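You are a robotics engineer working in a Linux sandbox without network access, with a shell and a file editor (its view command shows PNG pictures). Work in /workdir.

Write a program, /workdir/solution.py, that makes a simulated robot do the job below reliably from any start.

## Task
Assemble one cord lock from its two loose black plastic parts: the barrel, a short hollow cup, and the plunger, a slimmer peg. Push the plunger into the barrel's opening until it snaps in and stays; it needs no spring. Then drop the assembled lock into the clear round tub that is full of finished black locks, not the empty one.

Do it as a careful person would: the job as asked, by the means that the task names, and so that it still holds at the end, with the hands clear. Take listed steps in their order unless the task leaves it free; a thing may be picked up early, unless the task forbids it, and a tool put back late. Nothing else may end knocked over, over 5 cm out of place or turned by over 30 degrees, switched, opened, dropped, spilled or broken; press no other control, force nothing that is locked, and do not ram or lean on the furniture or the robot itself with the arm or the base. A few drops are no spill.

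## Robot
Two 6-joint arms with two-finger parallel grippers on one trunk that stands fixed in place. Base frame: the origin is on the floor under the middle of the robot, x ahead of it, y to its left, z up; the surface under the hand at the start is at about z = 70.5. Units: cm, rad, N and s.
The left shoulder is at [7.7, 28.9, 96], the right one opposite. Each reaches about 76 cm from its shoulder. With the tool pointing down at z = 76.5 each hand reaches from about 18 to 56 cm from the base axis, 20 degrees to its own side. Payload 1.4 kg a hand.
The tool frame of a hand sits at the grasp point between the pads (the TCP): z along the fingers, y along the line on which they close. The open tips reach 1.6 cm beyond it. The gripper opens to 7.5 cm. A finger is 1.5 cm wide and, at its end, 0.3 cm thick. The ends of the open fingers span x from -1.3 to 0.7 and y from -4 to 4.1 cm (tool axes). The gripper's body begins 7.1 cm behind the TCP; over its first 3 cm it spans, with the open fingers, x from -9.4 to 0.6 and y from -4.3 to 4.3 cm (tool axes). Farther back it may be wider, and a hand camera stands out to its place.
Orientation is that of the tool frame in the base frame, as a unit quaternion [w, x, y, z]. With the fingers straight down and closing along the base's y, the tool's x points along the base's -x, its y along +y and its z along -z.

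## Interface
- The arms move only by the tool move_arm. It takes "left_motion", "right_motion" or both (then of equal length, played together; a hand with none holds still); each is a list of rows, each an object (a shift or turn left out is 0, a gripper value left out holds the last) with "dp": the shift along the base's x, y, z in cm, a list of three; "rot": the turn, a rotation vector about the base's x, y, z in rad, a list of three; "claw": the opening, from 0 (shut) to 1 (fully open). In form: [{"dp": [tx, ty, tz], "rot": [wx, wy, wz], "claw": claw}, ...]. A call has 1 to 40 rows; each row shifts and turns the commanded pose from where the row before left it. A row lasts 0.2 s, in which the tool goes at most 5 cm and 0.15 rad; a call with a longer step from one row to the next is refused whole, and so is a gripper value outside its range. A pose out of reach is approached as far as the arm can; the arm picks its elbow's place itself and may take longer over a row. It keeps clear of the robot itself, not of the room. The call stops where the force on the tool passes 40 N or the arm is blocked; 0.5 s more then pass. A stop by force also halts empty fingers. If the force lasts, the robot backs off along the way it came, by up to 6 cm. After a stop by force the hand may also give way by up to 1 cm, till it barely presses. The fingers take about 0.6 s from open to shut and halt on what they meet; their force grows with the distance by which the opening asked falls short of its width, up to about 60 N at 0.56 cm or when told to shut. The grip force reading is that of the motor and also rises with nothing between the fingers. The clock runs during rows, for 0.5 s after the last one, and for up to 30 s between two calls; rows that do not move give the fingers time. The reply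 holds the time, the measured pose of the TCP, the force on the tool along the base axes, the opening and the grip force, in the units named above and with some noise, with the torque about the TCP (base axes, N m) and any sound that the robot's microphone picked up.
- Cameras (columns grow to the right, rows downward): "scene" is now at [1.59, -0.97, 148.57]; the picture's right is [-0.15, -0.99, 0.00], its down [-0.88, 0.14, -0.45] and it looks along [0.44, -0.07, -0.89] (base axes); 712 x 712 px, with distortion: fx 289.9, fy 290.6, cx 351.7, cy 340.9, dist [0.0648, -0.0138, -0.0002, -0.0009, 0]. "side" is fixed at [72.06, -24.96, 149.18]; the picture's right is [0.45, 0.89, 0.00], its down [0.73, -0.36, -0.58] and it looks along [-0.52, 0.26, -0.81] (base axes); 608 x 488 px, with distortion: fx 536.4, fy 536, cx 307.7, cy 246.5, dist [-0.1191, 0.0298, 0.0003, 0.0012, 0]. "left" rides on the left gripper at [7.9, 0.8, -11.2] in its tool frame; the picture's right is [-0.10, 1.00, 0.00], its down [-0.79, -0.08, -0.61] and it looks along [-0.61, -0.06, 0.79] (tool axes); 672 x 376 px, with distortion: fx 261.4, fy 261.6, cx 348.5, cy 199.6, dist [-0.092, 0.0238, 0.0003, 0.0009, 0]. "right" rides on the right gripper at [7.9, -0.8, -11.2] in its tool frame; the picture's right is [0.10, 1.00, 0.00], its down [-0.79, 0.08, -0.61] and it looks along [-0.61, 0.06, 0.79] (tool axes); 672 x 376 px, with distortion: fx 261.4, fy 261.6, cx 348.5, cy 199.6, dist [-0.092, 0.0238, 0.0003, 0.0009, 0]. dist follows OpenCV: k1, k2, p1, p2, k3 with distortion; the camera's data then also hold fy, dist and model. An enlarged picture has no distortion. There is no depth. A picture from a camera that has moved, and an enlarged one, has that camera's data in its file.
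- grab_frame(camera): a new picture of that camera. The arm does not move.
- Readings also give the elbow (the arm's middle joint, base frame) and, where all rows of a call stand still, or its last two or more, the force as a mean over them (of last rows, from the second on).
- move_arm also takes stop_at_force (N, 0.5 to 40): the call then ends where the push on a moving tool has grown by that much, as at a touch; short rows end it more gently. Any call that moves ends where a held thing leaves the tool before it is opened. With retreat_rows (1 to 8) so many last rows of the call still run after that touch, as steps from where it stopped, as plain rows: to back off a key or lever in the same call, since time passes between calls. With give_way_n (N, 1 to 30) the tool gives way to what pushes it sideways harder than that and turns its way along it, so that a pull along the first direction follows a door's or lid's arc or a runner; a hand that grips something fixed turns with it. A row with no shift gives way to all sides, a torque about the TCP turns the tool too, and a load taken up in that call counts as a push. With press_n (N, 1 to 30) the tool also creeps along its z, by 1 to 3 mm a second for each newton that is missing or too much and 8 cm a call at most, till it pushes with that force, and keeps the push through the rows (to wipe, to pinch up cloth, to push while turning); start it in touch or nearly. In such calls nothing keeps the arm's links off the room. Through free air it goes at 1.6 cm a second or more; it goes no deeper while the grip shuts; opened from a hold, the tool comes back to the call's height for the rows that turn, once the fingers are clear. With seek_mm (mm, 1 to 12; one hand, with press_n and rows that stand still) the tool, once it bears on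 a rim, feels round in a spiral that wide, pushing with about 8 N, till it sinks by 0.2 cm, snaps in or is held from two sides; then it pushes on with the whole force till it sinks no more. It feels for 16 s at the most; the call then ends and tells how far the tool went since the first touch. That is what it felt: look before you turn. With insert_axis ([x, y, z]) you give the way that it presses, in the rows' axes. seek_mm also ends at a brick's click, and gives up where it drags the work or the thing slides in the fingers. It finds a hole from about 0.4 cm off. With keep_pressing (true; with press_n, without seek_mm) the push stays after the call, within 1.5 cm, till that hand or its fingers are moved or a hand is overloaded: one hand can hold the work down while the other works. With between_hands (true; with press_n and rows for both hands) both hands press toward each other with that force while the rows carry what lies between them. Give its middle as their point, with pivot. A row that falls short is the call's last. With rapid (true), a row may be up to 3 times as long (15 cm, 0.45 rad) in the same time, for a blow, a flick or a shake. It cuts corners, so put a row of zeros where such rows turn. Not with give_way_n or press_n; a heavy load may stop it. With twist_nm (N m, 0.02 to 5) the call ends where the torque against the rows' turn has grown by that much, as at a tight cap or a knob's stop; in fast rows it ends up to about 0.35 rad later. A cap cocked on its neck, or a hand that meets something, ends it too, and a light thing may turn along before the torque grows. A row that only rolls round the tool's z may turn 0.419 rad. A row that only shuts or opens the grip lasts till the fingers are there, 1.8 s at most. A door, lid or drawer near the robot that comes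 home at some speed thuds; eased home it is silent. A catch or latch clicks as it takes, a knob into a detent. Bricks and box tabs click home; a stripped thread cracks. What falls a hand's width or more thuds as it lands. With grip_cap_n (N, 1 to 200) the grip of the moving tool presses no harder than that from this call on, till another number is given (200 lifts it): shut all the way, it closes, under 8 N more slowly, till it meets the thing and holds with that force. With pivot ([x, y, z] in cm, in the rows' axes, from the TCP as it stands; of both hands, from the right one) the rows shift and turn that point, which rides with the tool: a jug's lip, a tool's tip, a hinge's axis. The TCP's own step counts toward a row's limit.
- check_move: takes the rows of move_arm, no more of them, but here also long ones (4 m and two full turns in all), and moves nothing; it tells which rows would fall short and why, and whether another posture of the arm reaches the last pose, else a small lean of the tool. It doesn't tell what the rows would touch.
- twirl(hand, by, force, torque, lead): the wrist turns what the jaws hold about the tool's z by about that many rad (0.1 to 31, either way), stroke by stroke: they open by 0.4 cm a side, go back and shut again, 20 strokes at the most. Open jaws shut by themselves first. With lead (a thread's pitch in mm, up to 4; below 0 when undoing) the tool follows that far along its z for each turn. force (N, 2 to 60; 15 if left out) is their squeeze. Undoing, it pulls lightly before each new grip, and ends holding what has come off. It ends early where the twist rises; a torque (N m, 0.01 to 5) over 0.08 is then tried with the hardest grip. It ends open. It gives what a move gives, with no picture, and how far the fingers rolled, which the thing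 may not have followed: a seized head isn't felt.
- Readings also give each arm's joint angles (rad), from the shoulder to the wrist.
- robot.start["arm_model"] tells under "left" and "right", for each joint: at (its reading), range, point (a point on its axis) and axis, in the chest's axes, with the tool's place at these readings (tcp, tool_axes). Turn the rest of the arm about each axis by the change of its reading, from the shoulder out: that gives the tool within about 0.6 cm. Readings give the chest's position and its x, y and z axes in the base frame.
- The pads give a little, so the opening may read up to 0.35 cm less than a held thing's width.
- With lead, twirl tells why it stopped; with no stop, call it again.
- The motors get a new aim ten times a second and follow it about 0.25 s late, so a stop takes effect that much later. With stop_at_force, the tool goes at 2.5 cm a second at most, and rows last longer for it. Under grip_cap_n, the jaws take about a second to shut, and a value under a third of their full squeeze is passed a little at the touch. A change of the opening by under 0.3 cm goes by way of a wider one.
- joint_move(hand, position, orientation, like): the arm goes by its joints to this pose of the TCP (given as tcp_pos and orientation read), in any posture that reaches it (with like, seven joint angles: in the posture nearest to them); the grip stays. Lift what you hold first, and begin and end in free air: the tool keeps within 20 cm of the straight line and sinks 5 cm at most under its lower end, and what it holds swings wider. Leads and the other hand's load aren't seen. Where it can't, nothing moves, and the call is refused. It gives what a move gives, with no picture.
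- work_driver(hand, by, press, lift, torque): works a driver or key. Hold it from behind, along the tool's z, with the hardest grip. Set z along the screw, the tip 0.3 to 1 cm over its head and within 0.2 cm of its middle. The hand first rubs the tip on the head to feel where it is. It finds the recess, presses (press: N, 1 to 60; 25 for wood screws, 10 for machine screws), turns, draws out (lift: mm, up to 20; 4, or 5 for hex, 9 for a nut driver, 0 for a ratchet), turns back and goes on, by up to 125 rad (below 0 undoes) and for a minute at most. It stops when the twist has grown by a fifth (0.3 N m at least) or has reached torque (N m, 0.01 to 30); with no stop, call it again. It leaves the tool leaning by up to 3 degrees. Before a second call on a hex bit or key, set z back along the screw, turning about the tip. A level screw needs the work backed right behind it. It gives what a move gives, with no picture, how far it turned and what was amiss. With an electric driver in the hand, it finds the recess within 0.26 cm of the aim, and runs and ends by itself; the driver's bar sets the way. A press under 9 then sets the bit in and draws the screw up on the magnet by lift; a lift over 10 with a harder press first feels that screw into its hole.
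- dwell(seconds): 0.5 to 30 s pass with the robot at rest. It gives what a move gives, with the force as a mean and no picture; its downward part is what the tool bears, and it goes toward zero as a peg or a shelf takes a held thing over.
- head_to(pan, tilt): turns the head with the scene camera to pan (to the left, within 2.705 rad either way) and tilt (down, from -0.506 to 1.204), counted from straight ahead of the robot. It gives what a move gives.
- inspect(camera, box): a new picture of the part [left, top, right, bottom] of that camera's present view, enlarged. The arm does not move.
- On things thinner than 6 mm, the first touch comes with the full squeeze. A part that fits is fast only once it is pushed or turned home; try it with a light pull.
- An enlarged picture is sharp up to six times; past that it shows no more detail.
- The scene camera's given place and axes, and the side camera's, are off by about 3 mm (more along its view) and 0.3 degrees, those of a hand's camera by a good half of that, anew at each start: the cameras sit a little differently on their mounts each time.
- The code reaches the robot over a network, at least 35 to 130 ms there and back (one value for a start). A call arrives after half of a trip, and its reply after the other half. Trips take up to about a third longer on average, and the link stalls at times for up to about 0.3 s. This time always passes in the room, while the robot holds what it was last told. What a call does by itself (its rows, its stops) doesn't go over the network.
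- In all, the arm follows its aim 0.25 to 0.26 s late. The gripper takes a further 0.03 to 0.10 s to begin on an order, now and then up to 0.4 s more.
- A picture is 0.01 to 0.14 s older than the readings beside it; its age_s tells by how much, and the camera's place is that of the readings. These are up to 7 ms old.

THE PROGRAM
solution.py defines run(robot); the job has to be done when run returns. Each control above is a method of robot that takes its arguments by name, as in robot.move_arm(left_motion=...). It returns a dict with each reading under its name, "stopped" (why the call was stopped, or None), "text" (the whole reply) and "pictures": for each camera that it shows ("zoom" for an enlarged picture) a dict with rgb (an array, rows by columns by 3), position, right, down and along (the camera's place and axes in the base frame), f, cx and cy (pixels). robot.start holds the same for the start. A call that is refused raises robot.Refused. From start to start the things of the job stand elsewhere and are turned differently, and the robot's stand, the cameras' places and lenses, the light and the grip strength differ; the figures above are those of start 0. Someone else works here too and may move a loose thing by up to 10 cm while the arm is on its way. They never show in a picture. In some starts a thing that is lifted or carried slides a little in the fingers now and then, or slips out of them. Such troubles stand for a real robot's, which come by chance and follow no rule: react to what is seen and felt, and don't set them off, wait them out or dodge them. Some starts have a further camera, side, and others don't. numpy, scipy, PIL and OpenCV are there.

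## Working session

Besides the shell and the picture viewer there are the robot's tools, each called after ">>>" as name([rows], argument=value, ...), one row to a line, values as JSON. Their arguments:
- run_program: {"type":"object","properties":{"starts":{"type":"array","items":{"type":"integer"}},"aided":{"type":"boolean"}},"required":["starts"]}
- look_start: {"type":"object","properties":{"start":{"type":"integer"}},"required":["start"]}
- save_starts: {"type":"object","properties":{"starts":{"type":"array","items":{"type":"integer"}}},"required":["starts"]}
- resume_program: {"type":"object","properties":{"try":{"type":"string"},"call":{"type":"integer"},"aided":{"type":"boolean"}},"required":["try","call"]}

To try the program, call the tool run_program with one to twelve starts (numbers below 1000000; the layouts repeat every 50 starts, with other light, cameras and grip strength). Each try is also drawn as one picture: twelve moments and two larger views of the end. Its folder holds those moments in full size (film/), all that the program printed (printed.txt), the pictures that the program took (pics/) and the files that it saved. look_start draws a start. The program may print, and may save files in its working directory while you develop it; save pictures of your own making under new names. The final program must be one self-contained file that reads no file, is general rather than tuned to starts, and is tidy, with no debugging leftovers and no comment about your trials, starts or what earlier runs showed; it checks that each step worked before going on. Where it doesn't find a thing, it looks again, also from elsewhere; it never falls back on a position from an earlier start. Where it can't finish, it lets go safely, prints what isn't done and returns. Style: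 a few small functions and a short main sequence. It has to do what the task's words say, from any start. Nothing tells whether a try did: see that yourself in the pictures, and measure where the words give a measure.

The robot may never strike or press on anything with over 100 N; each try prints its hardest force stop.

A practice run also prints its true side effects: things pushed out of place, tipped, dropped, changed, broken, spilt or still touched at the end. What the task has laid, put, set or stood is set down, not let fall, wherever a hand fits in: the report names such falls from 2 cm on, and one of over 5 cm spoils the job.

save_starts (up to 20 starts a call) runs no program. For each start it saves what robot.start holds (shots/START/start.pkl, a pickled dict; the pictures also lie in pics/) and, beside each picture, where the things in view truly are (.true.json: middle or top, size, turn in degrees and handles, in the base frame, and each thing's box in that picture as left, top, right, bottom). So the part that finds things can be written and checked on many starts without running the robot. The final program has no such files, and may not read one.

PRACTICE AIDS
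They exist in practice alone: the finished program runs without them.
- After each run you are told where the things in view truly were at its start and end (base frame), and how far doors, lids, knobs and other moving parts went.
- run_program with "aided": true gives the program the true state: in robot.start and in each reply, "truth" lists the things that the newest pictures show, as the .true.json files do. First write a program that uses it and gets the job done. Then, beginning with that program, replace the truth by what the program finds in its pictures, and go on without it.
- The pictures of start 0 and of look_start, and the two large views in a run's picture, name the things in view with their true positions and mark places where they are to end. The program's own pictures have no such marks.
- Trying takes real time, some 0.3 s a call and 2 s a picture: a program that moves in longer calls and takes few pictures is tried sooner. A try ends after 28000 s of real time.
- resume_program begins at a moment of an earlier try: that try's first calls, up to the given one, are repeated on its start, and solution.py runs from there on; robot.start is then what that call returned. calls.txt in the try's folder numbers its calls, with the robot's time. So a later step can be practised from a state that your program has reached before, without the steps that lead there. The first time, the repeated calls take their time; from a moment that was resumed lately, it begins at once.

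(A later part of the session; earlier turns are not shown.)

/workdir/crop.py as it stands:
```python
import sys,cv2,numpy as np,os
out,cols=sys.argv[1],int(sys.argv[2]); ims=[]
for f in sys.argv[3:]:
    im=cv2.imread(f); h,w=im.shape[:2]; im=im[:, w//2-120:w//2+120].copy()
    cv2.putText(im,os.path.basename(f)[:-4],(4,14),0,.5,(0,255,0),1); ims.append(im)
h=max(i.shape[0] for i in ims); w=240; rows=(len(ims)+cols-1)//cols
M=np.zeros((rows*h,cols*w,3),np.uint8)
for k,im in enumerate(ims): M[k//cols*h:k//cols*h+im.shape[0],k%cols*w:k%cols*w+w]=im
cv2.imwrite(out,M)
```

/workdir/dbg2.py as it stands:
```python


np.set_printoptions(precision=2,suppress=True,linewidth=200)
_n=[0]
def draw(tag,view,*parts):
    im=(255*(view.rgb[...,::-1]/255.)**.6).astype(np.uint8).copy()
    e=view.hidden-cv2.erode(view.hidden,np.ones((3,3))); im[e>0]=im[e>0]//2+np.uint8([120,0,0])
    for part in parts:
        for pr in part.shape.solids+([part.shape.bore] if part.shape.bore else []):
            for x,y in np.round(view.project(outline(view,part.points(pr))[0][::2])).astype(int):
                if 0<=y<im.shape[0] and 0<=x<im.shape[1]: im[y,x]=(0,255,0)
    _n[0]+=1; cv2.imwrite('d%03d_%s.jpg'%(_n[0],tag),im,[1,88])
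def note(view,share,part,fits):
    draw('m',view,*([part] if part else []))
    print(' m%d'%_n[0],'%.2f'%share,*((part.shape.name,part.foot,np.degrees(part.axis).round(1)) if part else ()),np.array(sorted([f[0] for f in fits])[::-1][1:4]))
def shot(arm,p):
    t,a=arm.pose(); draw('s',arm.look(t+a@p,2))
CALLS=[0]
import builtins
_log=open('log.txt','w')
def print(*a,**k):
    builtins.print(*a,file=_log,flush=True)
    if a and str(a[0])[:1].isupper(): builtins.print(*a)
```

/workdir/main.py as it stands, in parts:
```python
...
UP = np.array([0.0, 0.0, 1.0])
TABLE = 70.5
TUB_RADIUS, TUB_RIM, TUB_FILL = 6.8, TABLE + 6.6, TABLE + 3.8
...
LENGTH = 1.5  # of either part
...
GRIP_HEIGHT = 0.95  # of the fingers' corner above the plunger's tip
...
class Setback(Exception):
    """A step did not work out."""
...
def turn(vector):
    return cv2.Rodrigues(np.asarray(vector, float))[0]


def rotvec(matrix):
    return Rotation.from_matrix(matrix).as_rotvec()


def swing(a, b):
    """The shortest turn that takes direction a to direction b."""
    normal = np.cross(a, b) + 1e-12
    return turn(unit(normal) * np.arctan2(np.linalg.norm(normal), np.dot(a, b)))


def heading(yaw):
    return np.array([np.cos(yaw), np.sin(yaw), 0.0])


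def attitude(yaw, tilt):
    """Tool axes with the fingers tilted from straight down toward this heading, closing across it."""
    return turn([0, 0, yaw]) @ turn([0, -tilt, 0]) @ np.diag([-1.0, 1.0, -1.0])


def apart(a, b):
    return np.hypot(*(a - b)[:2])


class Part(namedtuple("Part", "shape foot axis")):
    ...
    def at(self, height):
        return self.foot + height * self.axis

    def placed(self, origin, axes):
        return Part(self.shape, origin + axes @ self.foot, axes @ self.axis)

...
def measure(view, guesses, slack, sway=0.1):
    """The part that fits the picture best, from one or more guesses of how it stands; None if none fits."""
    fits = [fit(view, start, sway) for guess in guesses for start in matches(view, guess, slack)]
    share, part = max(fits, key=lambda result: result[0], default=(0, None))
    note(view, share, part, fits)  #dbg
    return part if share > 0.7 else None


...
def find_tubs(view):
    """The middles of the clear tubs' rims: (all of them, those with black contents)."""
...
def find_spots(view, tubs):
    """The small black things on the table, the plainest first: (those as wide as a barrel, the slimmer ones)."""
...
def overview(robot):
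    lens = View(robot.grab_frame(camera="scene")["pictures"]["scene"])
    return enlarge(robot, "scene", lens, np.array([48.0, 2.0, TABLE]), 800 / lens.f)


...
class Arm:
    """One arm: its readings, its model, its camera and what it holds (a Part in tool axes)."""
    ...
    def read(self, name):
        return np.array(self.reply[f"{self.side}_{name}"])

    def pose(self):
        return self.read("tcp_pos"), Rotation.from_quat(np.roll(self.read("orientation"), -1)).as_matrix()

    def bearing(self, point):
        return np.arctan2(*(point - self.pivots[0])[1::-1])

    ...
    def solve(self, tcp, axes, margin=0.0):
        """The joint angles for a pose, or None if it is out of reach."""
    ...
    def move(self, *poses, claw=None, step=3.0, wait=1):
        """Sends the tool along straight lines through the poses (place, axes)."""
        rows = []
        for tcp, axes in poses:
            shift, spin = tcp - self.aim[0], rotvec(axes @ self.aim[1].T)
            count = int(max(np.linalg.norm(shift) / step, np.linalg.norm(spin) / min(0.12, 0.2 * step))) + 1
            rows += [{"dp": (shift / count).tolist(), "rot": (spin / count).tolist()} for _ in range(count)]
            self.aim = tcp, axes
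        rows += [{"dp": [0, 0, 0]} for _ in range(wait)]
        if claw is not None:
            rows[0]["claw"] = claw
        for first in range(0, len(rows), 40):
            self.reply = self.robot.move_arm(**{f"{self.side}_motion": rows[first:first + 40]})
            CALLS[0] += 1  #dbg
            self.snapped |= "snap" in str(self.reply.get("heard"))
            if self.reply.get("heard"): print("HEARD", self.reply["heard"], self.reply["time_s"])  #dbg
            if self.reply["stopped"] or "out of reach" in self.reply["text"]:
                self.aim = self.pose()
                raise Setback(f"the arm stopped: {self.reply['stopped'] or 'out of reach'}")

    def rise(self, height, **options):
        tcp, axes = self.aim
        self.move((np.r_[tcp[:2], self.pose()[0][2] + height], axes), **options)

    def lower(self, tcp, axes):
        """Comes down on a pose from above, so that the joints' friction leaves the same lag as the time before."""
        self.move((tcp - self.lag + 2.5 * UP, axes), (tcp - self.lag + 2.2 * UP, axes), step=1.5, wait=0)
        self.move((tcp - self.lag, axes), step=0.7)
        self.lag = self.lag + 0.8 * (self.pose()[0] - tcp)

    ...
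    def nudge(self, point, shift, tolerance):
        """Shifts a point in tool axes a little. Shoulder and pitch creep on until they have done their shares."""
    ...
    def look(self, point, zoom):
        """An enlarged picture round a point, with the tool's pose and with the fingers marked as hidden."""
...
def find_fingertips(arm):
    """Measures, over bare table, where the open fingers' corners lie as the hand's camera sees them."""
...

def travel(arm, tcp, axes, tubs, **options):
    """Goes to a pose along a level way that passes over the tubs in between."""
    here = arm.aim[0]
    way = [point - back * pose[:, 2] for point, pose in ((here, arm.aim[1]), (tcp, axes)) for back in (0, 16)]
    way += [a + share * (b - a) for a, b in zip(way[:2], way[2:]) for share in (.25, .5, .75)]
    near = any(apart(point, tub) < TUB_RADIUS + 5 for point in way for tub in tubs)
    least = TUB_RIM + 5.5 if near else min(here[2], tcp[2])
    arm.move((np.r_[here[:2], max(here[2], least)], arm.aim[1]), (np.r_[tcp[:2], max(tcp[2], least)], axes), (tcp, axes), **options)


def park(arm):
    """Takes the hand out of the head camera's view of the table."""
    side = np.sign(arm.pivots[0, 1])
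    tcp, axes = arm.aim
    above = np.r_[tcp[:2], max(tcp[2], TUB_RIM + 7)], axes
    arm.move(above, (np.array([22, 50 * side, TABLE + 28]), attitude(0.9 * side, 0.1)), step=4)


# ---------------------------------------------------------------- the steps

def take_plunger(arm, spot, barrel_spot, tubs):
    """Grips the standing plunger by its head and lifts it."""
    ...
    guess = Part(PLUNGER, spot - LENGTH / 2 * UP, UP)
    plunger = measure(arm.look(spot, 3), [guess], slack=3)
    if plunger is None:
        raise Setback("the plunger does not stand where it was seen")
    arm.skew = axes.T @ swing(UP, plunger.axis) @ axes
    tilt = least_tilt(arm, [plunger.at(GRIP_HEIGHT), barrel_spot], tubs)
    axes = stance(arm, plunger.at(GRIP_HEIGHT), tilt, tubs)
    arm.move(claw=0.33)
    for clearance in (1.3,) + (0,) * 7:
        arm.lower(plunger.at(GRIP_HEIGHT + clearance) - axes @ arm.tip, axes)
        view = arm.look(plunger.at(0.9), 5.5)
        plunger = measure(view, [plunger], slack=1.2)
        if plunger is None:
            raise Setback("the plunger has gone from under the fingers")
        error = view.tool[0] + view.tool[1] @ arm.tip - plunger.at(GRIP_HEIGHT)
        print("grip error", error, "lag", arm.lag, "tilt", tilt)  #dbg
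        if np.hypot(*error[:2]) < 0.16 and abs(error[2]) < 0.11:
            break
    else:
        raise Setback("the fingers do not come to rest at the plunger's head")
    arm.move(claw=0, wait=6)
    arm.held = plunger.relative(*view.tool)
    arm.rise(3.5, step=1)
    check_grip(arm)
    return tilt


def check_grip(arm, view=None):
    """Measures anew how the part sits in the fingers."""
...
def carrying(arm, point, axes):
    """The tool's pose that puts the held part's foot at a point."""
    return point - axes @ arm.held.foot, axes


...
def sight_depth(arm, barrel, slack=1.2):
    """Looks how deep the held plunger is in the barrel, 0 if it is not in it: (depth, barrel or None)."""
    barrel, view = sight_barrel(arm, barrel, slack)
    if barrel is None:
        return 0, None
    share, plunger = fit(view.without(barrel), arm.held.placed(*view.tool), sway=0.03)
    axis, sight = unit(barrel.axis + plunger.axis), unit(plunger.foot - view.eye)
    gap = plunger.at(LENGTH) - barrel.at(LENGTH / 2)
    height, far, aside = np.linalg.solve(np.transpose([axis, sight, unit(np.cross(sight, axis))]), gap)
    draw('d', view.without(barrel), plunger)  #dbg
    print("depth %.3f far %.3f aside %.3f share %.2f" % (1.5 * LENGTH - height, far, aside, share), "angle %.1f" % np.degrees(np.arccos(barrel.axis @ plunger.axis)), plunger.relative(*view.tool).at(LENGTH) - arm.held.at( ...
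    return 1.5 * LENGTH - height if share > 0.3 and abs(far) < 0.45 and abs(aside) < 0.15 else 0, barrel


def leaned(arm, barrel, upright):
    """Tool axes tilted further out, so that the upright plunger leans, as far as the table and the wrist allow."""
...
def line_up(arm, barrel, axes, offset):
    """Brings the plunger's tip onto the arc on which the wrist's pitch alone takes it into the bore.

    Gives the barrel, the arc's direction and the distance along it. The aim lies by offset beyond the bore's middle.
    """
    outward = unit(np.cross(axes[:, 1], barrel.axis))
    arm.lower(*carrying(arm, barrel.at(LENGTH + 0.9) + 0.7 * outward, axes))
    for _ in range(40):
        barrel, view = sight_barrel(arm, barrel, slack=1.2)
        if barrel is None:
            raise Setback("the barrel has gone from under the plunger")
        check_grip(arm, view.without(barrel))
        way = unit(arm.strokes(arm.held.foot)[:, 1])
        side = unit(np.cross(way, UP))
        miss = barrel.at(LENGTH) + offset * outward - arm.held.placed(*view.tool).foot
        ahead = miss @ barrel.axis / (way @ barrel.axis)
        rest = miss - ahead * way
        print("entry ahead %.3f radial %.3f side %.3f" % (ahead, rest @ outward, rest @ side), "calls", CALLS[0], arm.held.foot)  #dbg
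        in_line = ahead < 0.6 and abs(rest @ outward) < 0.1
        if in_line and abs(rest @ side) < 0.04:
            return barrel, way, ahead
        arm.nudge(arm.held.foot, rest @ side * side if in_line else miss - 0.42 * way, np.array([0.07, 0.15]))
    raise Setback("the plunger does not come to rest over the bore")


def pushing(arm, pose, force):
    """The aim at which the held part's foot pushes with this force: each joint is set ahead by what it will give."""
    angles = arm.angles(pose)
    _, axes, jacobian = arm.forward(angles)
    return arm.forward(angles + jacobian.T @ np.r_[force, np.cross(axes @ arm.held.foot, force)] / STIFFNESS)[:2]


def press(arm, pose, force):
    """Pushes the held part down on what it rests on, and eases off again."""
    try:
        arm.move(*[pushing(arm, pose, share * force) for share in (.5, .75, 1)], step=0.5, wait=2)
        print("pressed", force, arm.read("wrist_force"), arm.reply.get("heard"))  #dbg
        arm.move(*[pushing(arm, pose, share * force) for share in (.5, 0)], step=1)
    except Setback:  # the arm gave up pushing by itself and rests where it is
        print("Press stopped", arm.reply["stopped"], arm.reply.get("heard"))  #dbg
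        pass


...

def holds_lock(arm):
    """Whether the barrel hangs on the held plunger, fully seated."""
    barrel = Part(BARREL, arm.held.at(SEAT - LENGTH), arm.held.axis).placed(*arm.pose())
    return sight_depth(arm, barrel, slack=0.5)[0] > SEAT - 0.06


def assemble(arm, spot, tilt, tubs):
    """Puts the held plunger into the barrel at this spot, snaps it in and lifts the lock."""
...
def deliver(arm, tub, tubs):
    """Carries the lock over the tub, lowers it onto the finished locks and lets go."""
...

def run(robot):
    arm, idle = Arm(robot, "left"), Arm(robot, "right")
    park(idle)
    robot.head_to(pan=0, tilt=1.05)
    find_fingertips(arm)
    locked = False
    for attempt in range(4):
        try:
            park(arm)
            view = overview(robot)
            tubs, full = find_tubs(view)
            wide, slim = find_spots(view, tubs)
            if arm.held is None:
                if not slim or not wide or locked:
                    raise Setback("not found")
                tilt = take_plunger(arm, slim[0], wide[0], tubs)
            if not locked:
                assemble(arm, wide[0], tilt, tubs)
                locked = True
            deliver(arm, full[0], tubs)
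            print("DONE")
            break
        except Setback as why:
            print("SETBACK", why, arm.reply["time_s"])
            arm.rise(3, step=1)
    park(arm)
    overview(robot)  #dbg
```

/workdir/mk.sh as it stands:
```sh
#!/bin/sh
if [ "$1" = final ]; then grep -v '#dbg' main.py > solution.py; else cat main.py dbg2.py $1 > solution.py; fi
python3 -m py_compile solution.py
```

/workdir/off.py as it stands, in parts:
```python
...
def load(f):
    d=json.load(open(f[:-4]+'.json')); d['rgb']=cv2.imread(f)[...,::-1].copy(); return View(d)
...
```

>>> resume_program(try="026_start20", call=79, aided=true)

```text
start 20: the program ran to its end; ended at 95 s after 12 calls; force stops 0; side effects: plunger is still touched; picture: runs/027_start20/film.png
truly, at the start (base frame, cm): lock barrel middle [60.2, 8.4, 71.2], turned 85.0 degrees; tub of cord locks middle [39.1, -9.5, 73.8], turned 145.0 degrees; bag of springs middle [40.4, -40.2, 71.7]; empty clear tub middle [61.2, -15.5, 73.8], turned -90.0 degrees; lock plunger middle [59.5, 0.0, 71.2], turned -90.0 degrees
truly, at the end (base frame, cm): lock barrel middle [56.3, 10.0, 71.2], turned 83.0 degrees; tub of cord locks middle [39.1, -9.5, 73.8], turned 145.0 degrees; lock plunger middle [56.4, 10.0, 72.2], turned -84.0 degrees; lock spring middle [55.9, 8.5, 70.7], turned -99.0 degrees; lock spring coils middle [55.4, 8.6, 70.7], slid to 0.0 (shut 0.0, open 0.7); lock spring middle [54.5, 10.2, 70.7], turned 166.0 degrees; lock spring coils middle [56.8, 8.2, 70.7], slid to 0.0 (shut 0.0, open 0.7); lock spring coils middle [54.7, 10.6, 70.7], slid to -0.0 (shut 0.0, open 0.7); lock spring middle [57.3, 8.4, 70.7], turned -71.0 degrees; lock spring coils middle [55.9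, 7.6, 70.7], slid to 0.0 (shut 0.0, open 0.7); lock spring coils middle [57.6, 7.5, 70.7], slid to 0.0 (shut 0.0, open 0.7); lock spring middle [56.1, 7.1, 70.7], turned -160.0 degrees; lock spring middle [57.7, 7.0, 70.7], turned -171.0 degrees; lock spring middle [57.1, 6.7, 70.7], turned -16.0 degrees; lock spring middle [55.1, 6.7, 70.7], turned 43.0 degrees; lock spring coils middle [55.4, 6.3, 70.7], slid to 0.0 (shut 0.0, open 0.7)
truly, parts that move: tally count key slides from 0 (shut) to 2 (open) mm: -0 at the start, -0 to -0 on the way, -0 at the end; tally reset key slides from 0 (shut) to 2 (open) mm: -0 at the start, -0 to -0 on the way, -0 at the end; kitchen scale tare button slides from 0 (shut) to 2 (open) mm: -0 at the start, -0 to -0 on the way, -0 at the end; lock spring coils slides from 0 (shut) to 7 (open) mm: 0 at the start, 0 to 0 on the way, 0 at the end
T start [59.06, 8.58, 73.54] [-0.2, 1.1, 9.0] snap None [('barrel', None, 0), ('plunger', None, 0)]
T wait [59.07, 8.57, 73.53] [0.0, 0.8, 7.7] None None [('barrel', None, 1), ('plunger', None, 0)]
T [{'name': 'lock barrel', 'centre': [59.3, 8.7, 71.2], 'size': [1.8, 1.8, 1.5], 'yaw': 83.0, 'tilt': 1, 'foot_top_z': [70.5, 72.0]}, {'name': 'lock plunger', 'centre': [59.4, 8.7, 72.1], 'size': [1.1, 1.0, 1.5], 'yaw': -83.0, 'tilt': 0, 'foot_top_z': [71.3, 72.8]}]
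T up [59.07, 8.51, 73.57] [3.6, -0.8, 5.1] None None [('barrel', None, 1), ('plunger', None, 0)]
T up [59.09, 8.55, 73.62] [6.9, -3.2, 3.7] None None [('barrel', None, 1), ('plunger', None, 0)]
T up [58.94, 8.64, 73.63] [4.4, -2.0, 3.0] None None [('barrel', None, 1), ('plunger', None, 0)]
T up [58.64, 8.73, 73.66] [5.4, -1.8, 2.9] None None [('barrel', None, 1), ('plunger', None, 1)]
T up [58.17, 8.96, 73.69] [5.1, -1.9, 1.6] None None [('barrel', None, 2), ('plunger', None, 2)]
T up [57.86, 9.15, 73.73] [6.3, -2.6, 0.2] None None [('barrel', None, 3), ('plunger', None, 3)]
T up [57.41, 9.31, 73.77] [6.6, -2.9, 0.0] None None [('barrel', None, 4), ('plunger', None, 4)]
T up [56.77, 9.48, 73.81] [4.4, -1.7, 0.4] pop None [('barrel', None, 0), ('plunger', None, 6)]
T up [56.33, 9.67, 73.86] [4.9, -2.7, -0.7] None None [('barrel', None, 1), ('plunger', None, 7)]
T [{'name': 'lock barrel', 'centre': [56.3, 10.0, 71.2], 'size': [1.8, 1.8, 1.5], 'yaw': 83.0, 'tilt': 1, 'foot_top_z': [70.5, 72.0]}, {'name': 'lock plunger', 'centre': [56.4, 10.0, 72.2], 'size': [1.1, 1.0, 1.5], 'yaw': -84.0, 'tilt': 7, 'foot_top_z': [71.3, 73.0]}]
```

```bash
cd /workdir; grep -n '^depth' runs/026_start9/log.txt | head -4; ls runs/026_start9/*_d.jpg | head -4; ls runs/026_start9/pics | head -8; python3 crop.py v/a.png 4 runs/026_start9/d02[6-9]*.jpg $(ls runs/026_start9/*_d.jpg | sed -n '3p;5p') $(ls runs/026_start7/*_d.jpg | sed -n '2p;4p')
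```

```text
60:depth 0.243 far -0.491 aside -0.001 share 1.00 angle 5.9 [-0.02 -0.    0.03]
76:depth 0.219 far -0.548 aside -0.016 share 1.00 angle 7.2 [-0.   -0.    0.01]
108:depth 0.611 far -0.502 aside 0.015 share 0.62 angle 6.6 [-0.   -0.    0.01]
140:depth 0.363 far -0.570 aside 0.015 share 1.00 angle 8.0 [-0.01 -0.    0.02]
runs/026_start9/d029_d.jpg
runs/026_start9/d038_d.jpg
runs/026_start9/d055_d.jpg
runs/026_start9/d072_d.jpg
000_left.json
000_left.png
000_right.json
000_right.png
000_scene.json
000_scene.png
000_side.json
000_side.png
```

View /workdir/v/a.png

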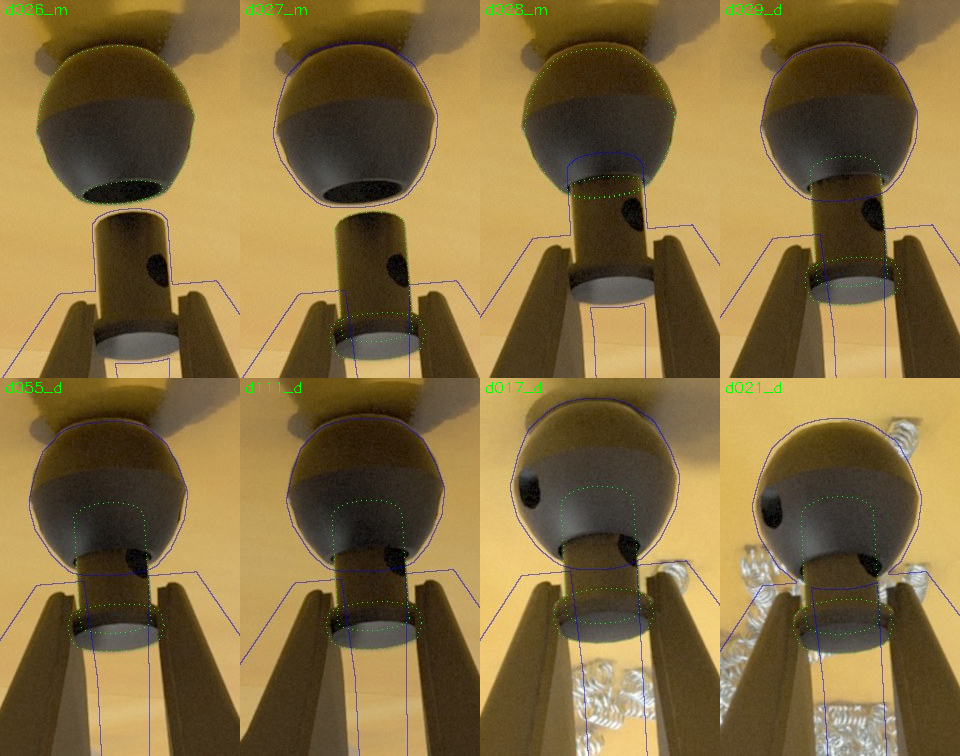

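```bash
cd /workdir; python3 - <<'E'
s=open('main.py').read()
def rep(a,b):
    global s
    assert s.count(a)==1,(s.count(a),a)
    s=s.replace(a,b)
rep('''            self.snapped |= "snap" in str(self.reply.get("heard"))
''','''            heard = self.reply.get("heard") or ""
            self.snapped = (self.snapped or "snap" in heard) and "pop" not in heard
''')
rep('''            if self.reply.get("heard"): print("HEARD", self.reply["heard"], self.reply["time_s"])  #dbg
''','''            if heard: print("HEARD" if heard != "snap" else "heard", heard, self.reply["time_s"])  #dbg
''')
rep('''abs(far) < 0.45 and''','''-0.8 < far < 0.45 and''')
a=s.index('    for clearance in (1.3,)'); b=s.index('    arm.move(claw=0, wait=6)')
s=s[:a]+'''    arm.lower(plunger.at(GRIP_HEIGHT + 1.2) - axes @ arm.tip, axes)
    for _ in range(25):
        view = arm.look(plunger.at(0.9), 5.5)
        plunger = measure(view, [plunger], slack=1.2)
        if plunger is None:
            raise Setback("the plunger has gone from under the fingers")
        miss = plunger.at(GRIP_HEIGHT) - view.tool[0] - view.tool[1] @ arm.tip
        print("grip miss", miss, "tilt", tilt, "calls", CALLS[0])  #dbg
        if np.hypot(*miss[:2]) < 0.13 and abs(miss[2]) < 0.1:
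            break
        arm.nudge(arm.tip, miss, np.array([0.06, 0.06]))
    else:
        raise Setback("the fingers do not come to rest at the plunger's head")
'''+s[b:]
rep('barrel.at(LENGTH + 0.9) + 0.7 * outward','barrel.at(LENGTH + 1.3) + 0.8 * outward')
a=s.index('def press(arm'); b=s.index('def holds_lock')
s=s[:a]+'''def press(arm, pose, up, most):
    """Pushes the held plunger down, harder and harder until it snaps in, and eases off again."""
    try:
        for force in range(5, most + 1):
            arm.move(pushing(arm, pose, -force * up), step=0.5, wait=0)
            if arm.snapped:
                break
        print("pressed", force, arm.read("wrist_force"), arm.snapped)  #dbg
        arm.move(pushing(arm, pose, -force / 2 * up), pose, step=1.5, wait=0)
    except Setback:  # the arm gave up pushing by itself and rests where it is
        print("Press stopped", arm.reply["stopped"], arm.reply.get("heard"))  #dbg
        pass


def insert(arm, barrel, axes, offset):
    """One go at putting the plunger's tip into the bore, setting it upright there and snapping it in."""
    upright = swing(axes @ arm.held.axis, barrel.axis) @ axes
    barrel, way, ahead = line_up(arm, barrel, leaned(arm, barrel, upright), offset)
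    up = barrel.axis
    for stroke in (ahead - 0.45 / way[2], 0.3, 0.3):
        arm.nudge(arm.held.foot, stroke * way, np.array([np.inf, 0.05]))
        depth, barrel = sight_depth(arm, barrel)
        if not 0 < depth < 0.42:
            break
    if depth < 0.42:
        return
    spin = rotvec(swing(arm.pose()[1] @ arm.held.axis, up))
    foot, shares = arm.held.placed(*arm.aim).foot, np.linspace(0.2, 1, 5)
    poses = [carrying(arm, foot - 0.1 * share * up, turn(share * spin) @ arm.aim[1]) for share in shares]
    arm.move(*[pushing(arm, pose, -min(3, 6 * share) * up) for pose, share in zip(poses, shares)], step=0.25)
    for most in (12, 15, 18):
        depth, barrel = sight_depth(arm, barrel)
        if depth < 0.42 or arm.snapped:
            return
        press(arm, poses[-1], up, most)


'''+s[b:]
rep('''        check_grip(arm)
        print("MISS", offset)''','''        arm.snapped = False
        check_grip(arm)
        print("MISS", offset)''')
rep('''    arm.move(above, (np.array([22, 50 * side''','''    arm.move(above, (np.array([25, 50 * side''')
open('main.py','w').write(s)
E
./mk.sh; python3 - <<'E'
import pickle,numpy as np,glob
import main
from main import *
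st=pickle.load(open('shots/9/start.pkl','rb'))
class R: start=st
arm=Arm(R,'left')
print(arm.pivots.round(1), arm.range.round(2))
for yaw,tilt in((-0.6,0.7),(0,0.7),(-.6,.95),(0,.95)):
  print(yaw,tilt,[ (z,[r for r in range(16,72,2) if arm.solve(np.r_[arm.pivots[0,:2]+r*heading(yaw)[:2],z],attitude(yaw,tilt),0.02) is not None][::1]) and (z,[ (lambda l:(l[0],l[-1]))([r for r in range(16,72,2) if arm.solve(np.r_[arm.pivots[0,:2]+r*heading(yaw)[:2],z],attitude(yaw,tilt),0.02) is not None])]) for z in (74,80,84,90,98)])
E
```

```text
[[  6.   30.   91.9]
 [  7.7  28.9  96. ]
 [ 14.5  24.6 121.1]
 [ 35.8  11.  120.3]
 [ 39.2   8.9 112.9]
 [ 35.8  11.  109.4]] [[-2.58  3.02]
 [-1.54  2.06]
 [ 0.03  3.05]
 [-1.54  1.54]
 [ 0.03  3.11]
 [-2.06  2.06]]
-0.6 0.7 [(74, [(24, 64)]), (80, [(22, 64)]), (84, [(16, 64)]), (90, [(16, 62)]), (98, [(16, 60)])]
0 0.7 [(74, [(24, 64)]), (80, [(22, 64)]), (84, [(16, 64)]), (90, [(16, 62)]), (98, [(16, 60)])]
-0.6 0.95 [(74, [(30, 70)]), (80, [(28, 70)]), (84, [(28, 70)]), (90, [(16, 68)]), (98, [(16, 66)])]
0 0.95 [(74, [(30, 70)]), (80, [(28, 70)]), (84, [(28, 70)]), (90, [(16, 68)]), (98, [(16, 66)])]
```

```bash
cd /workdir; python3 - <<'E'
s=open('main.py').read()
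def rep(a,b):
    global s
    assert s.count(a)==1,(s.count(a),a)
    s=s.replace(a,b)
a=s.index('def travel(arm'); b=s.index('# ---------------------------------------------------------------- the steps')
s=s[:a]+'''def travel(arm, tcp, axes, tubs, **options):
    """Goes to a pose on a way that curves round the shoulder and passes over the tubs in between."""
    centre, (here, facing) = arm.pivots[0], arm.aim
    sweep = (arm.bearing(tcp) - arm.bearing(here)) * UP
    shift, spin = turn(-sweep) @ (tcp - centre) + centre - here, rotvec(turn(-sweep) @ axes @ facing.T)
    way = [(centre + turn(share * sweep) @ (here - centre + share * shift), turn(share * sweep) @ turn(share * spin) @ facing)
           for share in np.linspace(0, 1, 7)]
    hand = [place - back * rot[:, 2] for place, rot in way for back in (0, 8, 16)]
    least = TUB_RIM + 5.5 if any(apart(point, tub) < TUB_RADIUS + 5 for point in hand for tub in tubs) else 0
    arm.move(*[(np.r_[place[:2], max(place[2], least)], rot) for place, rot in way], (tcp, axes), **options)


def park(arm, tubs):
    """Takes the hand out of the head camera's view of the table."""
    side = np.sign(arm.pivots[0, 1])
    travel(arm, np.array([22, 50 * side, TABLE + 28]), attitude(0.9 * side, 0.1), tubs, step=4)


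'''+s[b:]
a=s.index('def run(robot')
s=s[:a]+'''def run(robot):
    arm, idle = Arm(robot, "left"), Arm(robot, "right")
    park(idle, [])
    robot.head_to(pan=0, tilt=1.05)
    find_fingertips(arm)
    locked, tubs = False, []
    for attempt in range(4):
        try:
            if attempt:
                arm.rise(3, step=1)
            park(arm, tubs)
            view = overview(robot)
            tubs, full = find_tubs(view)
            wide, slim = find_spots(view, tubs)
            if arm.held is None:
                if not slim or not wide or locked:
                    raise Setback("not found")
                tilt = take_plunger(arm, slim[0], wide[0], tubs)
            if not locked:
                assemble(arm, wide[0], tilt, tubs)
                locked = True
            deliver(arm, full[0], tubs)
            print("DONE")
            break
        except Setback as why:
            print("SETBACK", why, arm.reply["time_s"])
    park(arm, tubs)
    overview(robot)  #dbg
'''
open('main.py','w').write(s)
E
./mk.sh
```

```text
(no output)
```

>>> run_program(starts=[9,20,22,23,24,25,26,27,28,29,30,31])

```text
start 9: the program ran to its end; ended at 87 s after 80 calls; force stops 0; side effects: none; picture: runs/028_start9/film.png
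truly, at the start (base frame, cm): lock barrel middle [36.0, 9.6, 71.2], turned -129.0 degrees; tub of cord locks middle [38.6, -12.1, 73.8], turned 90.0 degrees; empty clear tub middle [61.2, -20.5, 73.8], turned -90.0 degrees; lock plunger middle [59.5, -5.0, 71.2], turned -90.0 degrees; bag of springs middle [40.4, -45.2, 71.7]
truly, at the end (base frame, cm): lock barrel middle [34.3, -10.1, 73.7], turned -105.0 degrees; tub of cord locks middle [38.6, -12.1, 73.8], turned 90.0 degrees; bag of springs middle [40.4, -45.2, 71.7]; tally count key middle [45.6, -67.7, 72.6], slid to -0.0 (shut 0.0, open 0.2); tally counter middle [47.0, -68.5, 71.5], turned -90.0 degrees
truly, parts that move: tally count key slides from 0 (shut) to 2 (open) mm: -0 at the start, -0 to -0 on the way, -0 at the end; tally reset key slides from 0 (shut) to 2 (open) mm: -0 at the start, -0 to -0 on the way, -0 at the end; kitchen scale tare button slides from 0 (shut) to 2 (open) mm: -0 at the start, -0 to -0 on the way, -0 at the end; lock spring coils slides from 0 (shut) to 7 (open) mm: 0 at the start, 0 to 0 on the way, 0 at the end
DONE

start 20: the program ran to its end; ended at 151 s after 168 calls; force stops 0; side effects: none; picture: runs/028_start20/film.png
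truly, at the start (base frame, cm): lock barrel middle [60.2, 8.4, 71.2], turned 85.0 degrees; tub of cord locks middle [39.1, -9.5, 73.8], turned 145.0 degrees; bag of springs middle [40.4, -40.2, 71.7]; empty clear tub middle [61.2, -15.5, 73.8], turned -90.0 degrees; lock plunger middle [59.5, 0.0, 71.2], turned -90.0 degrees
truly, at the end (base frame, cm): lock barrel middle [38.6, -9.7, 75.2], turned 29.0 degrees; tub of cord locks middle [39.1, -9.5, 73.8], turned 145.0 degrees; bag of springs middle [40.4, -40.2, 71.7]; tally count key middle [45.6, -62.7, 72.6], slid to -0.0 (shut 0.0, open 0.2); tally counter middle [47.0, -63.5, 71.5], turned -90.0 degrees
truly, parts that move: tally count key slides from 0 (shut) to 2 (open) mm: -0 at the start, -0 to -0 on the way, -0 at the end; tally reset key slides from 0 (shut) to 2 (open) mm: -0 at the start, -0 to -0 on the way, -0 at the end; kitchen scale tare button slides from 0 (shut) to 2 (open) mm: -0 at the start, -0 to -0 on the way, -0 at the end; lock spring coils slides from 0 (shut) to 7 (open) mm: 0 at the start, 0 to 0 on the way, 0 at the end
SETBACK the part has turned in the fingers 50.3
DONE

start 22: the program ran to its end; ended at 142 s after 127 calls; force stops 0; side effects: none; picture: runs/028_start22/film.png
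truly, at the start (base frame, cm): lock barrel middle [59.8, 0.0, 71.2], turned 129.0 degrees; tub of cord locks middle [38.0, -24.3, 73.8], turned 38.0 degrees; lock plunger middle [59.5, -5.0, 71.2], turned -90.0 degrees; bag of springs middle [40.4, -45.2, 71.7]
truly, at the end (base frame, cm): lock barrel middle [37.3, -23.0, 75.2], turned 100.0 degrees; tub of cord locks middle [38.0, -24.3, 73.8], turned 38.0 degrees; bag of springs middle [40.4, -45.2, 71.7]; lock plunger middle [36.9, -23.1, 76.0], turned -111.0 degrees; tally count key middle [45.6, -67.7, 72.6], slid to -0.0 (shut 0.0, open 0.2); tally counter middle [47.0, -68.5, 71.5], turned -90.0 degrees
truly, parts that move: tally count key slides from 0 (shut) to 2 (open) mm: -0 at the start, -0 to -0 on the way, -0 at the end; tally reset key slides from 0 (shut) to 2 (open) mm: -0 at the start, -0 to -0 on the way, -0 at the end; kitchen scale tare button slides from 0 (shut) to 2 (open) mm: -0 at the start, -0 to -0 on the way, -0 at the end; lock spring coils slides from 0 (shut) to 7 (open) mm: 0 at the start, 0 to 0 on the way, 0 at the end
SETBACK the part has turned in the fingers 38.2
SETBACK the part has turned in the fingers 55.7
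SETBACK the arm stopped: out of reach 133.9
SETBACK the arm stopped: out of reach 134.9

start 23: the program ran to its end; ended at 69 s after 57 calls; force stops 0; side effects: none; picture: runs/028_start23/film.png
truly, at the start (base frame, cm): lock barrel middle [51.6, 7.4, 71.2], turned -180.0 degrees; tub of cord locks middle [42.5, -14.5, 73.8], turned -143.0 degrees; lock plunger middle [59.5, -5.0, 71.2], turned -90.0 degrees; empty clear tub middle [61.2, -20.5, 73.8], turned -90.0 degrees; bag of springs middle [40.4, -45.2, 71.7]
truly, at the end (base frame, cm): lock barrel middle [40.3, -17.8, 74.5], turned 94.0 degrees; tub of cord locks middle [42.5, -14.5, 73.8], turned -143.0 degrees; bag of springs middle [40.4, -45.2, 71.7]; tally count key middle [45.6, -67.7, 72.6], slid to -0.0 (shut 0.0, open 0.2); tally counter middle [47.0, -68.5, 71.5], turned -90.0 degrees; lock plunger middle [40.0, -17.6, 73.7], turned 6.0 degrees
truly, parts that move: tally count key slides from 0 (shut) to 2 (open) mm: -0 at the start, -0 to -0 on the way, -0 at the end; kitchen scale tare button slides from 0 (shut) to 2 (open) mm: -0 at the start, -0 to -0 on the way, -0 at the end; lock spring coils slides from 0 (shut) to 7 (open) mm: 0 at the start, 0 to 0 on the way, 0 at the end
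DONE

start 24: the program ran to its end; ended at 87 s after 79 calls; force stops 0; side effects: none; picture: runs/028_start24/film.png
truly, at the start (base frame, cm): lock barrel middle [44.4, 19.3, 71.2], turned 159.0 degrees; tub of cord locks middle [42.6, -16.3, 73.8], turned -161.0 degrees; bag of springs middle [45.4, -40.2, 71.7]; empty clear tub middle [66.2, -15.5, 73.8], turned -90.0 degrees; lock plunger middle [64.5, 0.0, 71.2], turned -90.0 degrees
truly, at the end (base frame, cm): lock barrel middle [42.9, -15.6, 75.6], turned 125.0 degrees; tub of cord locks middle [42.6, -16.3, 73.8], turned -161.0 degrees; bag of springs middle [45.4, -40.2, 71.7]; tally count key middle [50.6, -62.7, 72.6], slid to -0.0 (shut 0.0, open 0.2); tally counter middle [52.0, -63.5, 71.5], turned -90.0 degrees
truly, parts that move: tally count key slides from 0 (shut) to 2 (open) mm: -0 at the start, -0 to -0 on the way, -0 at the end; tally reset key slides from 0 (shut) to 2 (open) mm: -0 at the start, -0 to -0 on the way, -0 at the end; lock spring coils slides from 0 (shut) to 7 (open) mm: 0 at the start, 0 to 0 on the way, 0 at the end; kitchen scale tare button slides from 0 (shut) to 2 (open) mm: -0 at the start, -0 to -0 on the way, -0 at the end
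DONE

start 25: the program ran to its end; ended at 69 s after 58 calls; force stops 0; side effects: none; picture: runs/028_start25/film.png
truly, at the start (base frame, cm): lock barrel middle [61.2, 9.1, 71.2], turned 29.0 degrees; tub of cord locks middle [38.1, -11.5, 73.8], turned 91.0 degrees; empty clear tub middle [61.2, -20.5, 73.8], turned -90.0 degrees; lock plunger middle [59.5, -5.0, 71.2], turned -90.0 degrees; bag of springs middle [40.4, -45.2, 71.7]
truly, at the end (base frame, cm): lock barrel middle [37.4, -7.8, 74.2], turned 1.0 degrees; tub of cord locks middle [38.1, -11.5, 73.8], turned 91.0 degrees; bag of springs middle [40.4, -45.2, 71.7]; tally count key middle [45.6, -67.7, 72.6], slid to -0.0 (shut 0.0, open 0.2); tally counter middle [47.0, -68.5, 71.5], turned -90.0 degrees
truly, parts that move: tally count key slides from 0 (shut) to 2 (open) mm: -0 at the start, -0 to -0 on the way, -0 at the end; tally reset key slides from 0 (shut) to 2 (open) mm: -0 at the start, -0 to -0 on the way, -0 at the end; kitchen scale tare button slides from 0 (shut) to 2 (open) mm: -0 at the start, -0 to -0 on the way, -0 at the end; lock spring coils slides from 0 (shut) to 7 (open) mm: 0 at the start, 0 to 0 on the way, 0 at the end
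DONE

start 26: the program ran to its end; ended at 105 s after 110 calls; force stops 0; side effects: none; picture: runs/028_start26/film.png
truly, at the start (base frame, cm): lock barrel middle [48.7, 2.5, 71.2], turned -176.0 degrees; tub of cord locks middle [37.8, -9.2, 73.8], turned -106.0 degrees; bag of springs middle [40.4, -40.2, 71.7]; empty clear tub middle [61.2, -15.5, 73.8], turned -90.0 degrees; lock plunger middle [59.5, 0.0, 71.2], turned -90.0 degrees; kitchen scale tare button middle [61.9, -39.0, 72.4], slid to -0.0 (shut 0.0, open 0.2)
truly, at the end (base frame, cm): lock barrel middle [37.7, -9.1, 75.5], turned -177.0 degrees; tub of cord locks middle [37.8, -9.2, 73.8], turned -106.0 degrees; bag of springs middle [40.4, -40.2, 71.7]; tally count key middle [45.6, -62.7, 72.6], slid to -0.0 (shut 0.0, open 0.2); tally counter middle [47.0, -63.5, 71.5], turned -90.0 degrees
truly, parts that move: kitchen scale tare button slides from 0 (shut) to 2 (open) mm: -0 at the start, -0 to -0 on the way, -0 at the end; tally count key slides from 0 (shut) to 2 (open) mm: -0 at the start, -0 to -0 on the way, -0 at the end; tally reset key slides from 0 (shut) to 2 (open) mm: -0 at the start, -0 to -0 on the way, -0 at the end; lock spring coils slides from 0 (shut) to 7 (open) mm: 0 at the start, 0 to 0 on the way, 0 at the end
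DONE

start 27: the program ran to its end; ended at 76 s after 72 calls; force stops 0; side effects: none; picture: runs/028_start27/film.png
truly, at the start (base frame, cm): lock barrel middle [55.4, 1.5, 71.2], turned -158.0 degrees; tub of cord locks middle [42.8, -10.9, 73.8], turned -116.0 degrees; bag of springs middle [45.4, -40.2, 71.7]; empty clear tub middle [66.2, -15.5, 73.8], turned -90.0 degrees; lock plunger middle [64.5, 0.0, 71.2], turned -90.0 degrees
truly, at the end (base frame, cm): lock barrel middle [42.8, -9.6, 75.5], turned -161.0 degrees; tub of cord locks middle [42.8, -10.9, 73.8], turned -116.0 degrees; bag of springs middle [45.4, -40.2, 71.7]; tally count key middle [50.6, -62.7, 72.6], slid to -0.0 (shut 0.0, open 0.2); tally counter middle [52.0, -63.5, 71.5], turned -90.0 degrees
truly, parts that move: tally count key slides from 0 (shut) to 2 (open) mm: -0 at the start, -0 to -0 on the way, -0 at the end; tally reset key slides from 0 (shut) to 2 (open) mm: -0 at the start, -0 to -0 on the way, -0 at the end; kitchen scale tare button slides from 0 (shut) to 2 (open) mm: -0 at the start, -0 to -0 on the way, -0 at the end; lock spring coils slides from 0 (shut) to 7 (open) mm: 0 at the start, 0 to 0 on the way, 0 at the end
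DONE

start 28: the program ran to its end; ended at 78 s after 74 calls; force stops 0; side effects: none; picture: runs/028_start28/film.png
truly, at the start (base frame, cm): lock barrel middle [38.1, 3.6, 71.2], turned -98.0 degrees; tub of cord locks middle [43.7, -10.0, 73.8], turned 125.0 degrees; bag of springs middle [40.4, -40.2, 71.7]; lock plunger middle [59.5, 0.0, 71.2], turned -90.0 degrees; empty clear tub middle [61.2, -15.5, 73.8], turned -90.0 degrees
truly, at the end (base frame, cm): lock barrel middle [43.5, -10.4, 75.4], turned -103.0 degrees; tub of cord locks middle [43.7, -10.0, 73.8], turned 125.0 degrees; bag of springs middle [40.4, -40.2, 71.7]; tally count key middle [45.6, -62.7, 72.6], slid to -0.0 (shut 0.0, open 0.2); tally counter middle [47.0, -63.5, 71.5], turned -90.0 degrees
truly, parts that move: tally count key slides from 0 (shut) to 2 (open) mm: -0 at the start, -0 to -0 on the way, -0 at the end; tally reset key slides from 0 (shut) to 2 (open) mm: -0 at the start, -0 to -0 on the way, -0 at the end; kitchen scale tare button slides from 0 (shut) to 2 (open) mm: -0 at the start, -0 to -0 on the way, -0 at the end; lock spring coils slides from 0 (shut) to 7 (open) mm: 0 at the start, 0 to 0 on the way, 0 at the end
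DONE

start 29: the program ran to its end; ended at 95 s after 95 calls; force stops 0; side effects: none; picture: runs/028_start29/film.png
truly, at the start (base frame, cm): lock barrel middle [44.0, 4.3, 71.2], turned -108.0 degrees; tub of cord locks middle [38.8, -17.1, 73.8], turned -161.0 degrees; bag of springs middle [35.4, -40.2, 71.7]; empty clear tub middle [56.2, -15.5, 73.8], turned -90.0 degrees; lock plunger middle [54.5, 0.0, 71.2], turned -90.0 degrees; kitchen scale tare button middle [56.9, -39.0, 72.4], slid to -0.0 (shut 0.0, open 0.2)
truly, at the end (base frame, cm): lock barrel middle [38.1, -14.2, 75.1], turned -140.0 degrees; tub of cord locks middle [38.8, -17.1, 73.8], turned -161.0 degrees; bag of springs middle [35.4, -40.2, 71.7]; tally count key middle [40.6, -62.7, 72.6], slid to -0.0 (shut 0.0, open 0.2); tally counter middle [42.0, -63.5, 71.5], turned -90.0 degrees; kitchen scale tare button middle [56.9, -39.0, 72.4], slid to -0.0 (shut 0.0, open 0.2)
truly, parts that move: kitchen scale tare button slides from 0 (shut) to 2 (open) mm: -0 at the start, -0 to -0 on the way, -0 at the end; tally count key slides from 0 (shut) to 2 (open) mm: -0 at the start, -0 to -0 on the way, -0 at the end; tally reset key slides from 0 (shut) to 2 (open) mm: -0 at the start, -0 to -0 on the way, -0 at the end; lock spring coils slides from 0 (shut) to 7 (open) mm: 0 at the start, 0 to 0 on the way, 0 at the end
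DONE

start 30: the program ran to its end; ended at 83 s after 70 calls; force stops 0; side effects: none; picture: runs/028_start30/film.png
truly, at the start (base frame, cm): lock barrel middle [47.1, 4.1, 71.2], turned -146.0 degrees; tub of cord locks middle [40.4, -10.7, 73.8], turned 70.0 degrees; bag of springs middle [40.4, -35.2, 71.7]; empty clear tub middle [61.2, -10.5, 73.8], turned -90.0 degrees; kitchen scale tare button middle [61.9, -34.0, 72.4], slid to -0.0 (shut 0.0, open 0.2); lock plunger middle [59.5, 5.0, 71.2], turned -90.0 degrees; kitchen scale middle [70.5, -28.5, 71.4], turned -90.0 degrees
truly, at the end (base frame, cm): lock barrel middle [40.9, -10.0, 75.2], turned 179.0 degrees; tub of cord locks middle [40.4, -10.7, 73.8], turned 70.0 degrees; tally count key middle [45.6, -57.7, 72.6], slid to -0.0 (shut 0.0, open 0.2); bag of springs middle [40.4, -35.2, 71.7]; tally counter middle [47.0, -58.5, 71.5], turned -90.0 degrees
truly, parts that move: kitchen scale tare button slides from 0 (shut) to 2 (open) mm: -0 at the start, -0 to -0 on the way, -0 at the end; tally count key slides from 0 (shut) to 2 (open) mm: -0 at the start, -0 to -0 on the way, -0 at the end; tally reset key slides from 0 (shut) to 2 (open) mm: -0 at the start, -0 to -0 on the way, -0 at the end; lock spring coils slides from 0 (shut) to 7 (open) mm: 0 at the start, 0 to 0 on the way, 0 at the end
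SETBACK the part has turned in the fingers 37.1
DONE

start 31: the program ran to its end; ended at 124 s after 114 calls; force stops 0; side effects: none; picture: runs/028_start31/film.png
truly, at the start (base frame, cm): lock barrel middle [48.1, 4.9, 71.2], turned -115.0 degrees; tub of cord locks middle [36.1, -14.9, 73.8], turned 152.0 degrees; bag of springs middle [40.4, -40.2, 71.7]; empty clear tub middle [61.2, -15.5, 73.8], turned -90.0 degrees; lock plunger middle [59.5, 0.0, 71.2], turned -90.0 degrees
truly, at the end (base frame, cm): lock barrel middle [35.7, -15.7, 75.3], turned -147.0 degrees; tub of cord locks middle [36.1, -14.9, 73.8], turned 152.0 degrees; bag of springs middle [40.4, -40.2, 71.7]; tally count key middle [45.6, -62.7, 72.6], slid to -0.0 (shut 0.0, open 0.2); tally counter middle [47.0, -63.5, 71.5], turned -90.0 degrees; lock plunger middle [35.7, -15.7, 76.1], turned -131.0 degrees
truly, parts that move: tally count key slides from 0 (shut) to 2 (open) mm: -0 at the start, -0 to -0 on the way, -0 at the end; tally reset key slides from 0 (shut) to 2 (open) mm: -0 at the start, -0 to -0 on the way, -0 at the end; kitchen scale tare button slides from 0 (shut) to 2 (open) mm: -0 at the start, -0 to -0 on the way, -0 at the end; lock spring coils slides from 0 (shut) to 7 (open) mm: 0 at the start, 0 to 0 on the way, 0 at the end
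SETBACK the part has turned in the fingers 56.4
SETBACK the part has turned in the fingers 72.1
DONE
```

```bash
cd /workdir; F=""; for s in 20 22 30 31; do echo "== $s"; grep -B3 'SETBACK the part' runs/028_start$s/log.txt | grep -v '^--' | cut -c1-110; for n in $(grep -B1 'SETBACK the part' runs/028_start$s/log.txt | grep -o '^ m[0-9]*' | tr -d ' m'); do F="$F $(printf runs/028_start$s/d%03d_m.jpg $n)"; done; done; python3 crop.py v/a.png 6 $F; for s in 9 20 22 23 24 25 26 27 28 29 30 31; do echo $s grips $(grep -c '^grip miss' runs/028_start$s/log.txt) entries $(grep -c '^entry' runs/028_start$s/log.txt) $(grep '^depth' runs/028_start$s/log.txt | awk '{printf "%.2f/%.2f ", $2,$4}') F $(grep '^pressed' runs/028_start$s/log.txt | awk '{print $2}'); done
```

```text
== 20
lean 0.2
 m10 0.89 barrel [60.45  8.03 70.44] [-0.2  0.6 57.3] []
 m11 0.36 plunger [61.58  7.56 72.79] [-11.    4.1  56.1] []
SETBACK the part has turned in the fingers 50.3
== 22
lean 0.2
 m7 0.79 barrel [60.33 -1.16 71.55] [-3.8  0.8 57.2] []
 m8 0.47 plunger [61.15 -1.83 74.74] [-10.5   5.   56.1] []
SETBACK the part has turned in the fingers 38.2
lean 0.2
 m10 0.89 barrel [60.26 -1.13 71.6 ] [-3.6  0.7 57.2] []
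 m11 0.41 plunger [60.88 -1.68 74.48] [-12.1   5.4  55.7] []
SETBACK the part has turned in the fingers 55.7
== 30
lean 0.2
 m7 0.92 barrel [47.34  3.05 70.58] [ 0.   1.2 57.3] []
 m8 0.35 plunger [48.37  2.39 72.84] [-9.9  7.3 56. ] []
SETBACK the part has turned in the fingers 37.1
== 31
lean 0.2
 m11 0.93 barrel [48.86  4.99 69.63] [ 1.4 -1.8 57.3] []
 m12 0.54 plunger [49.44  4.14 72.16] [-8.4  4.7 56.5] []
SETBACK the part has turned in the fingers 56.4
lean 0.2
 m14 0.94 barrel [48.87  4.96 69.61] [ 1.3 -1.6 57.3] []
 m15 0.58 plunger [49.36  4.41 72.24] [-8.2  4.8 56.5] []
SETBACK the part has turned in the fingers 72.1
9 grips 8 entries 2 0.61/-0.56 0.74/-0.43 0.71/-0.16 F
20 grips 6 entries 11 0.55/-0.40 0.54/0.02 0.68/0.00 0.70/-0.04 F 6
22 grips 3 entries 11 0.47/-0.11 0.60/-0.17 0.70/0.01 0.70/0.04 F 8
23 grips 2 entries 4 0.58/-0.06 0.58/0.05 0.70/0.00 0.69/0.01 F 5
24 grips 4 entries 3 0.54/0.03 0.58/0.07 0.69/-0.01 0.69/0.02 F 5
25 grips 3 entries 2 0.65/-0.29 0.62/-0.25 0.69/-0.09 0.70/-0.07 F 5
26 grips 3 entries 12 0.60/-0.11 0.59/-0.07 0.67/-0.02 0.67/0.04 F 5
27 grips 2 entries 2 0.31/-0.07 0.47/0.01 0.58/-0.06 0.69/-0.02 0.69/-0.02 F 7
28 grips 4 entries 2 0.68/-0.41 0.72/-0.16 0.72/-0.17 F
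29 grips 2 entries 6 0.62/-0.35 0.62/-0.39 0.72/-0.37 0.71/-0.21 F 5
30 grips 3 entries 2 0.11/-0.08 0.58/-0.21 0.65/-0.36 0.73/-0.26 0.72/-0.16 F 5
31 grips 7 entries 4 0.66/-0.37 0.65/-0.25 0.70/-0.05 0.70/-0.04 F 5
```

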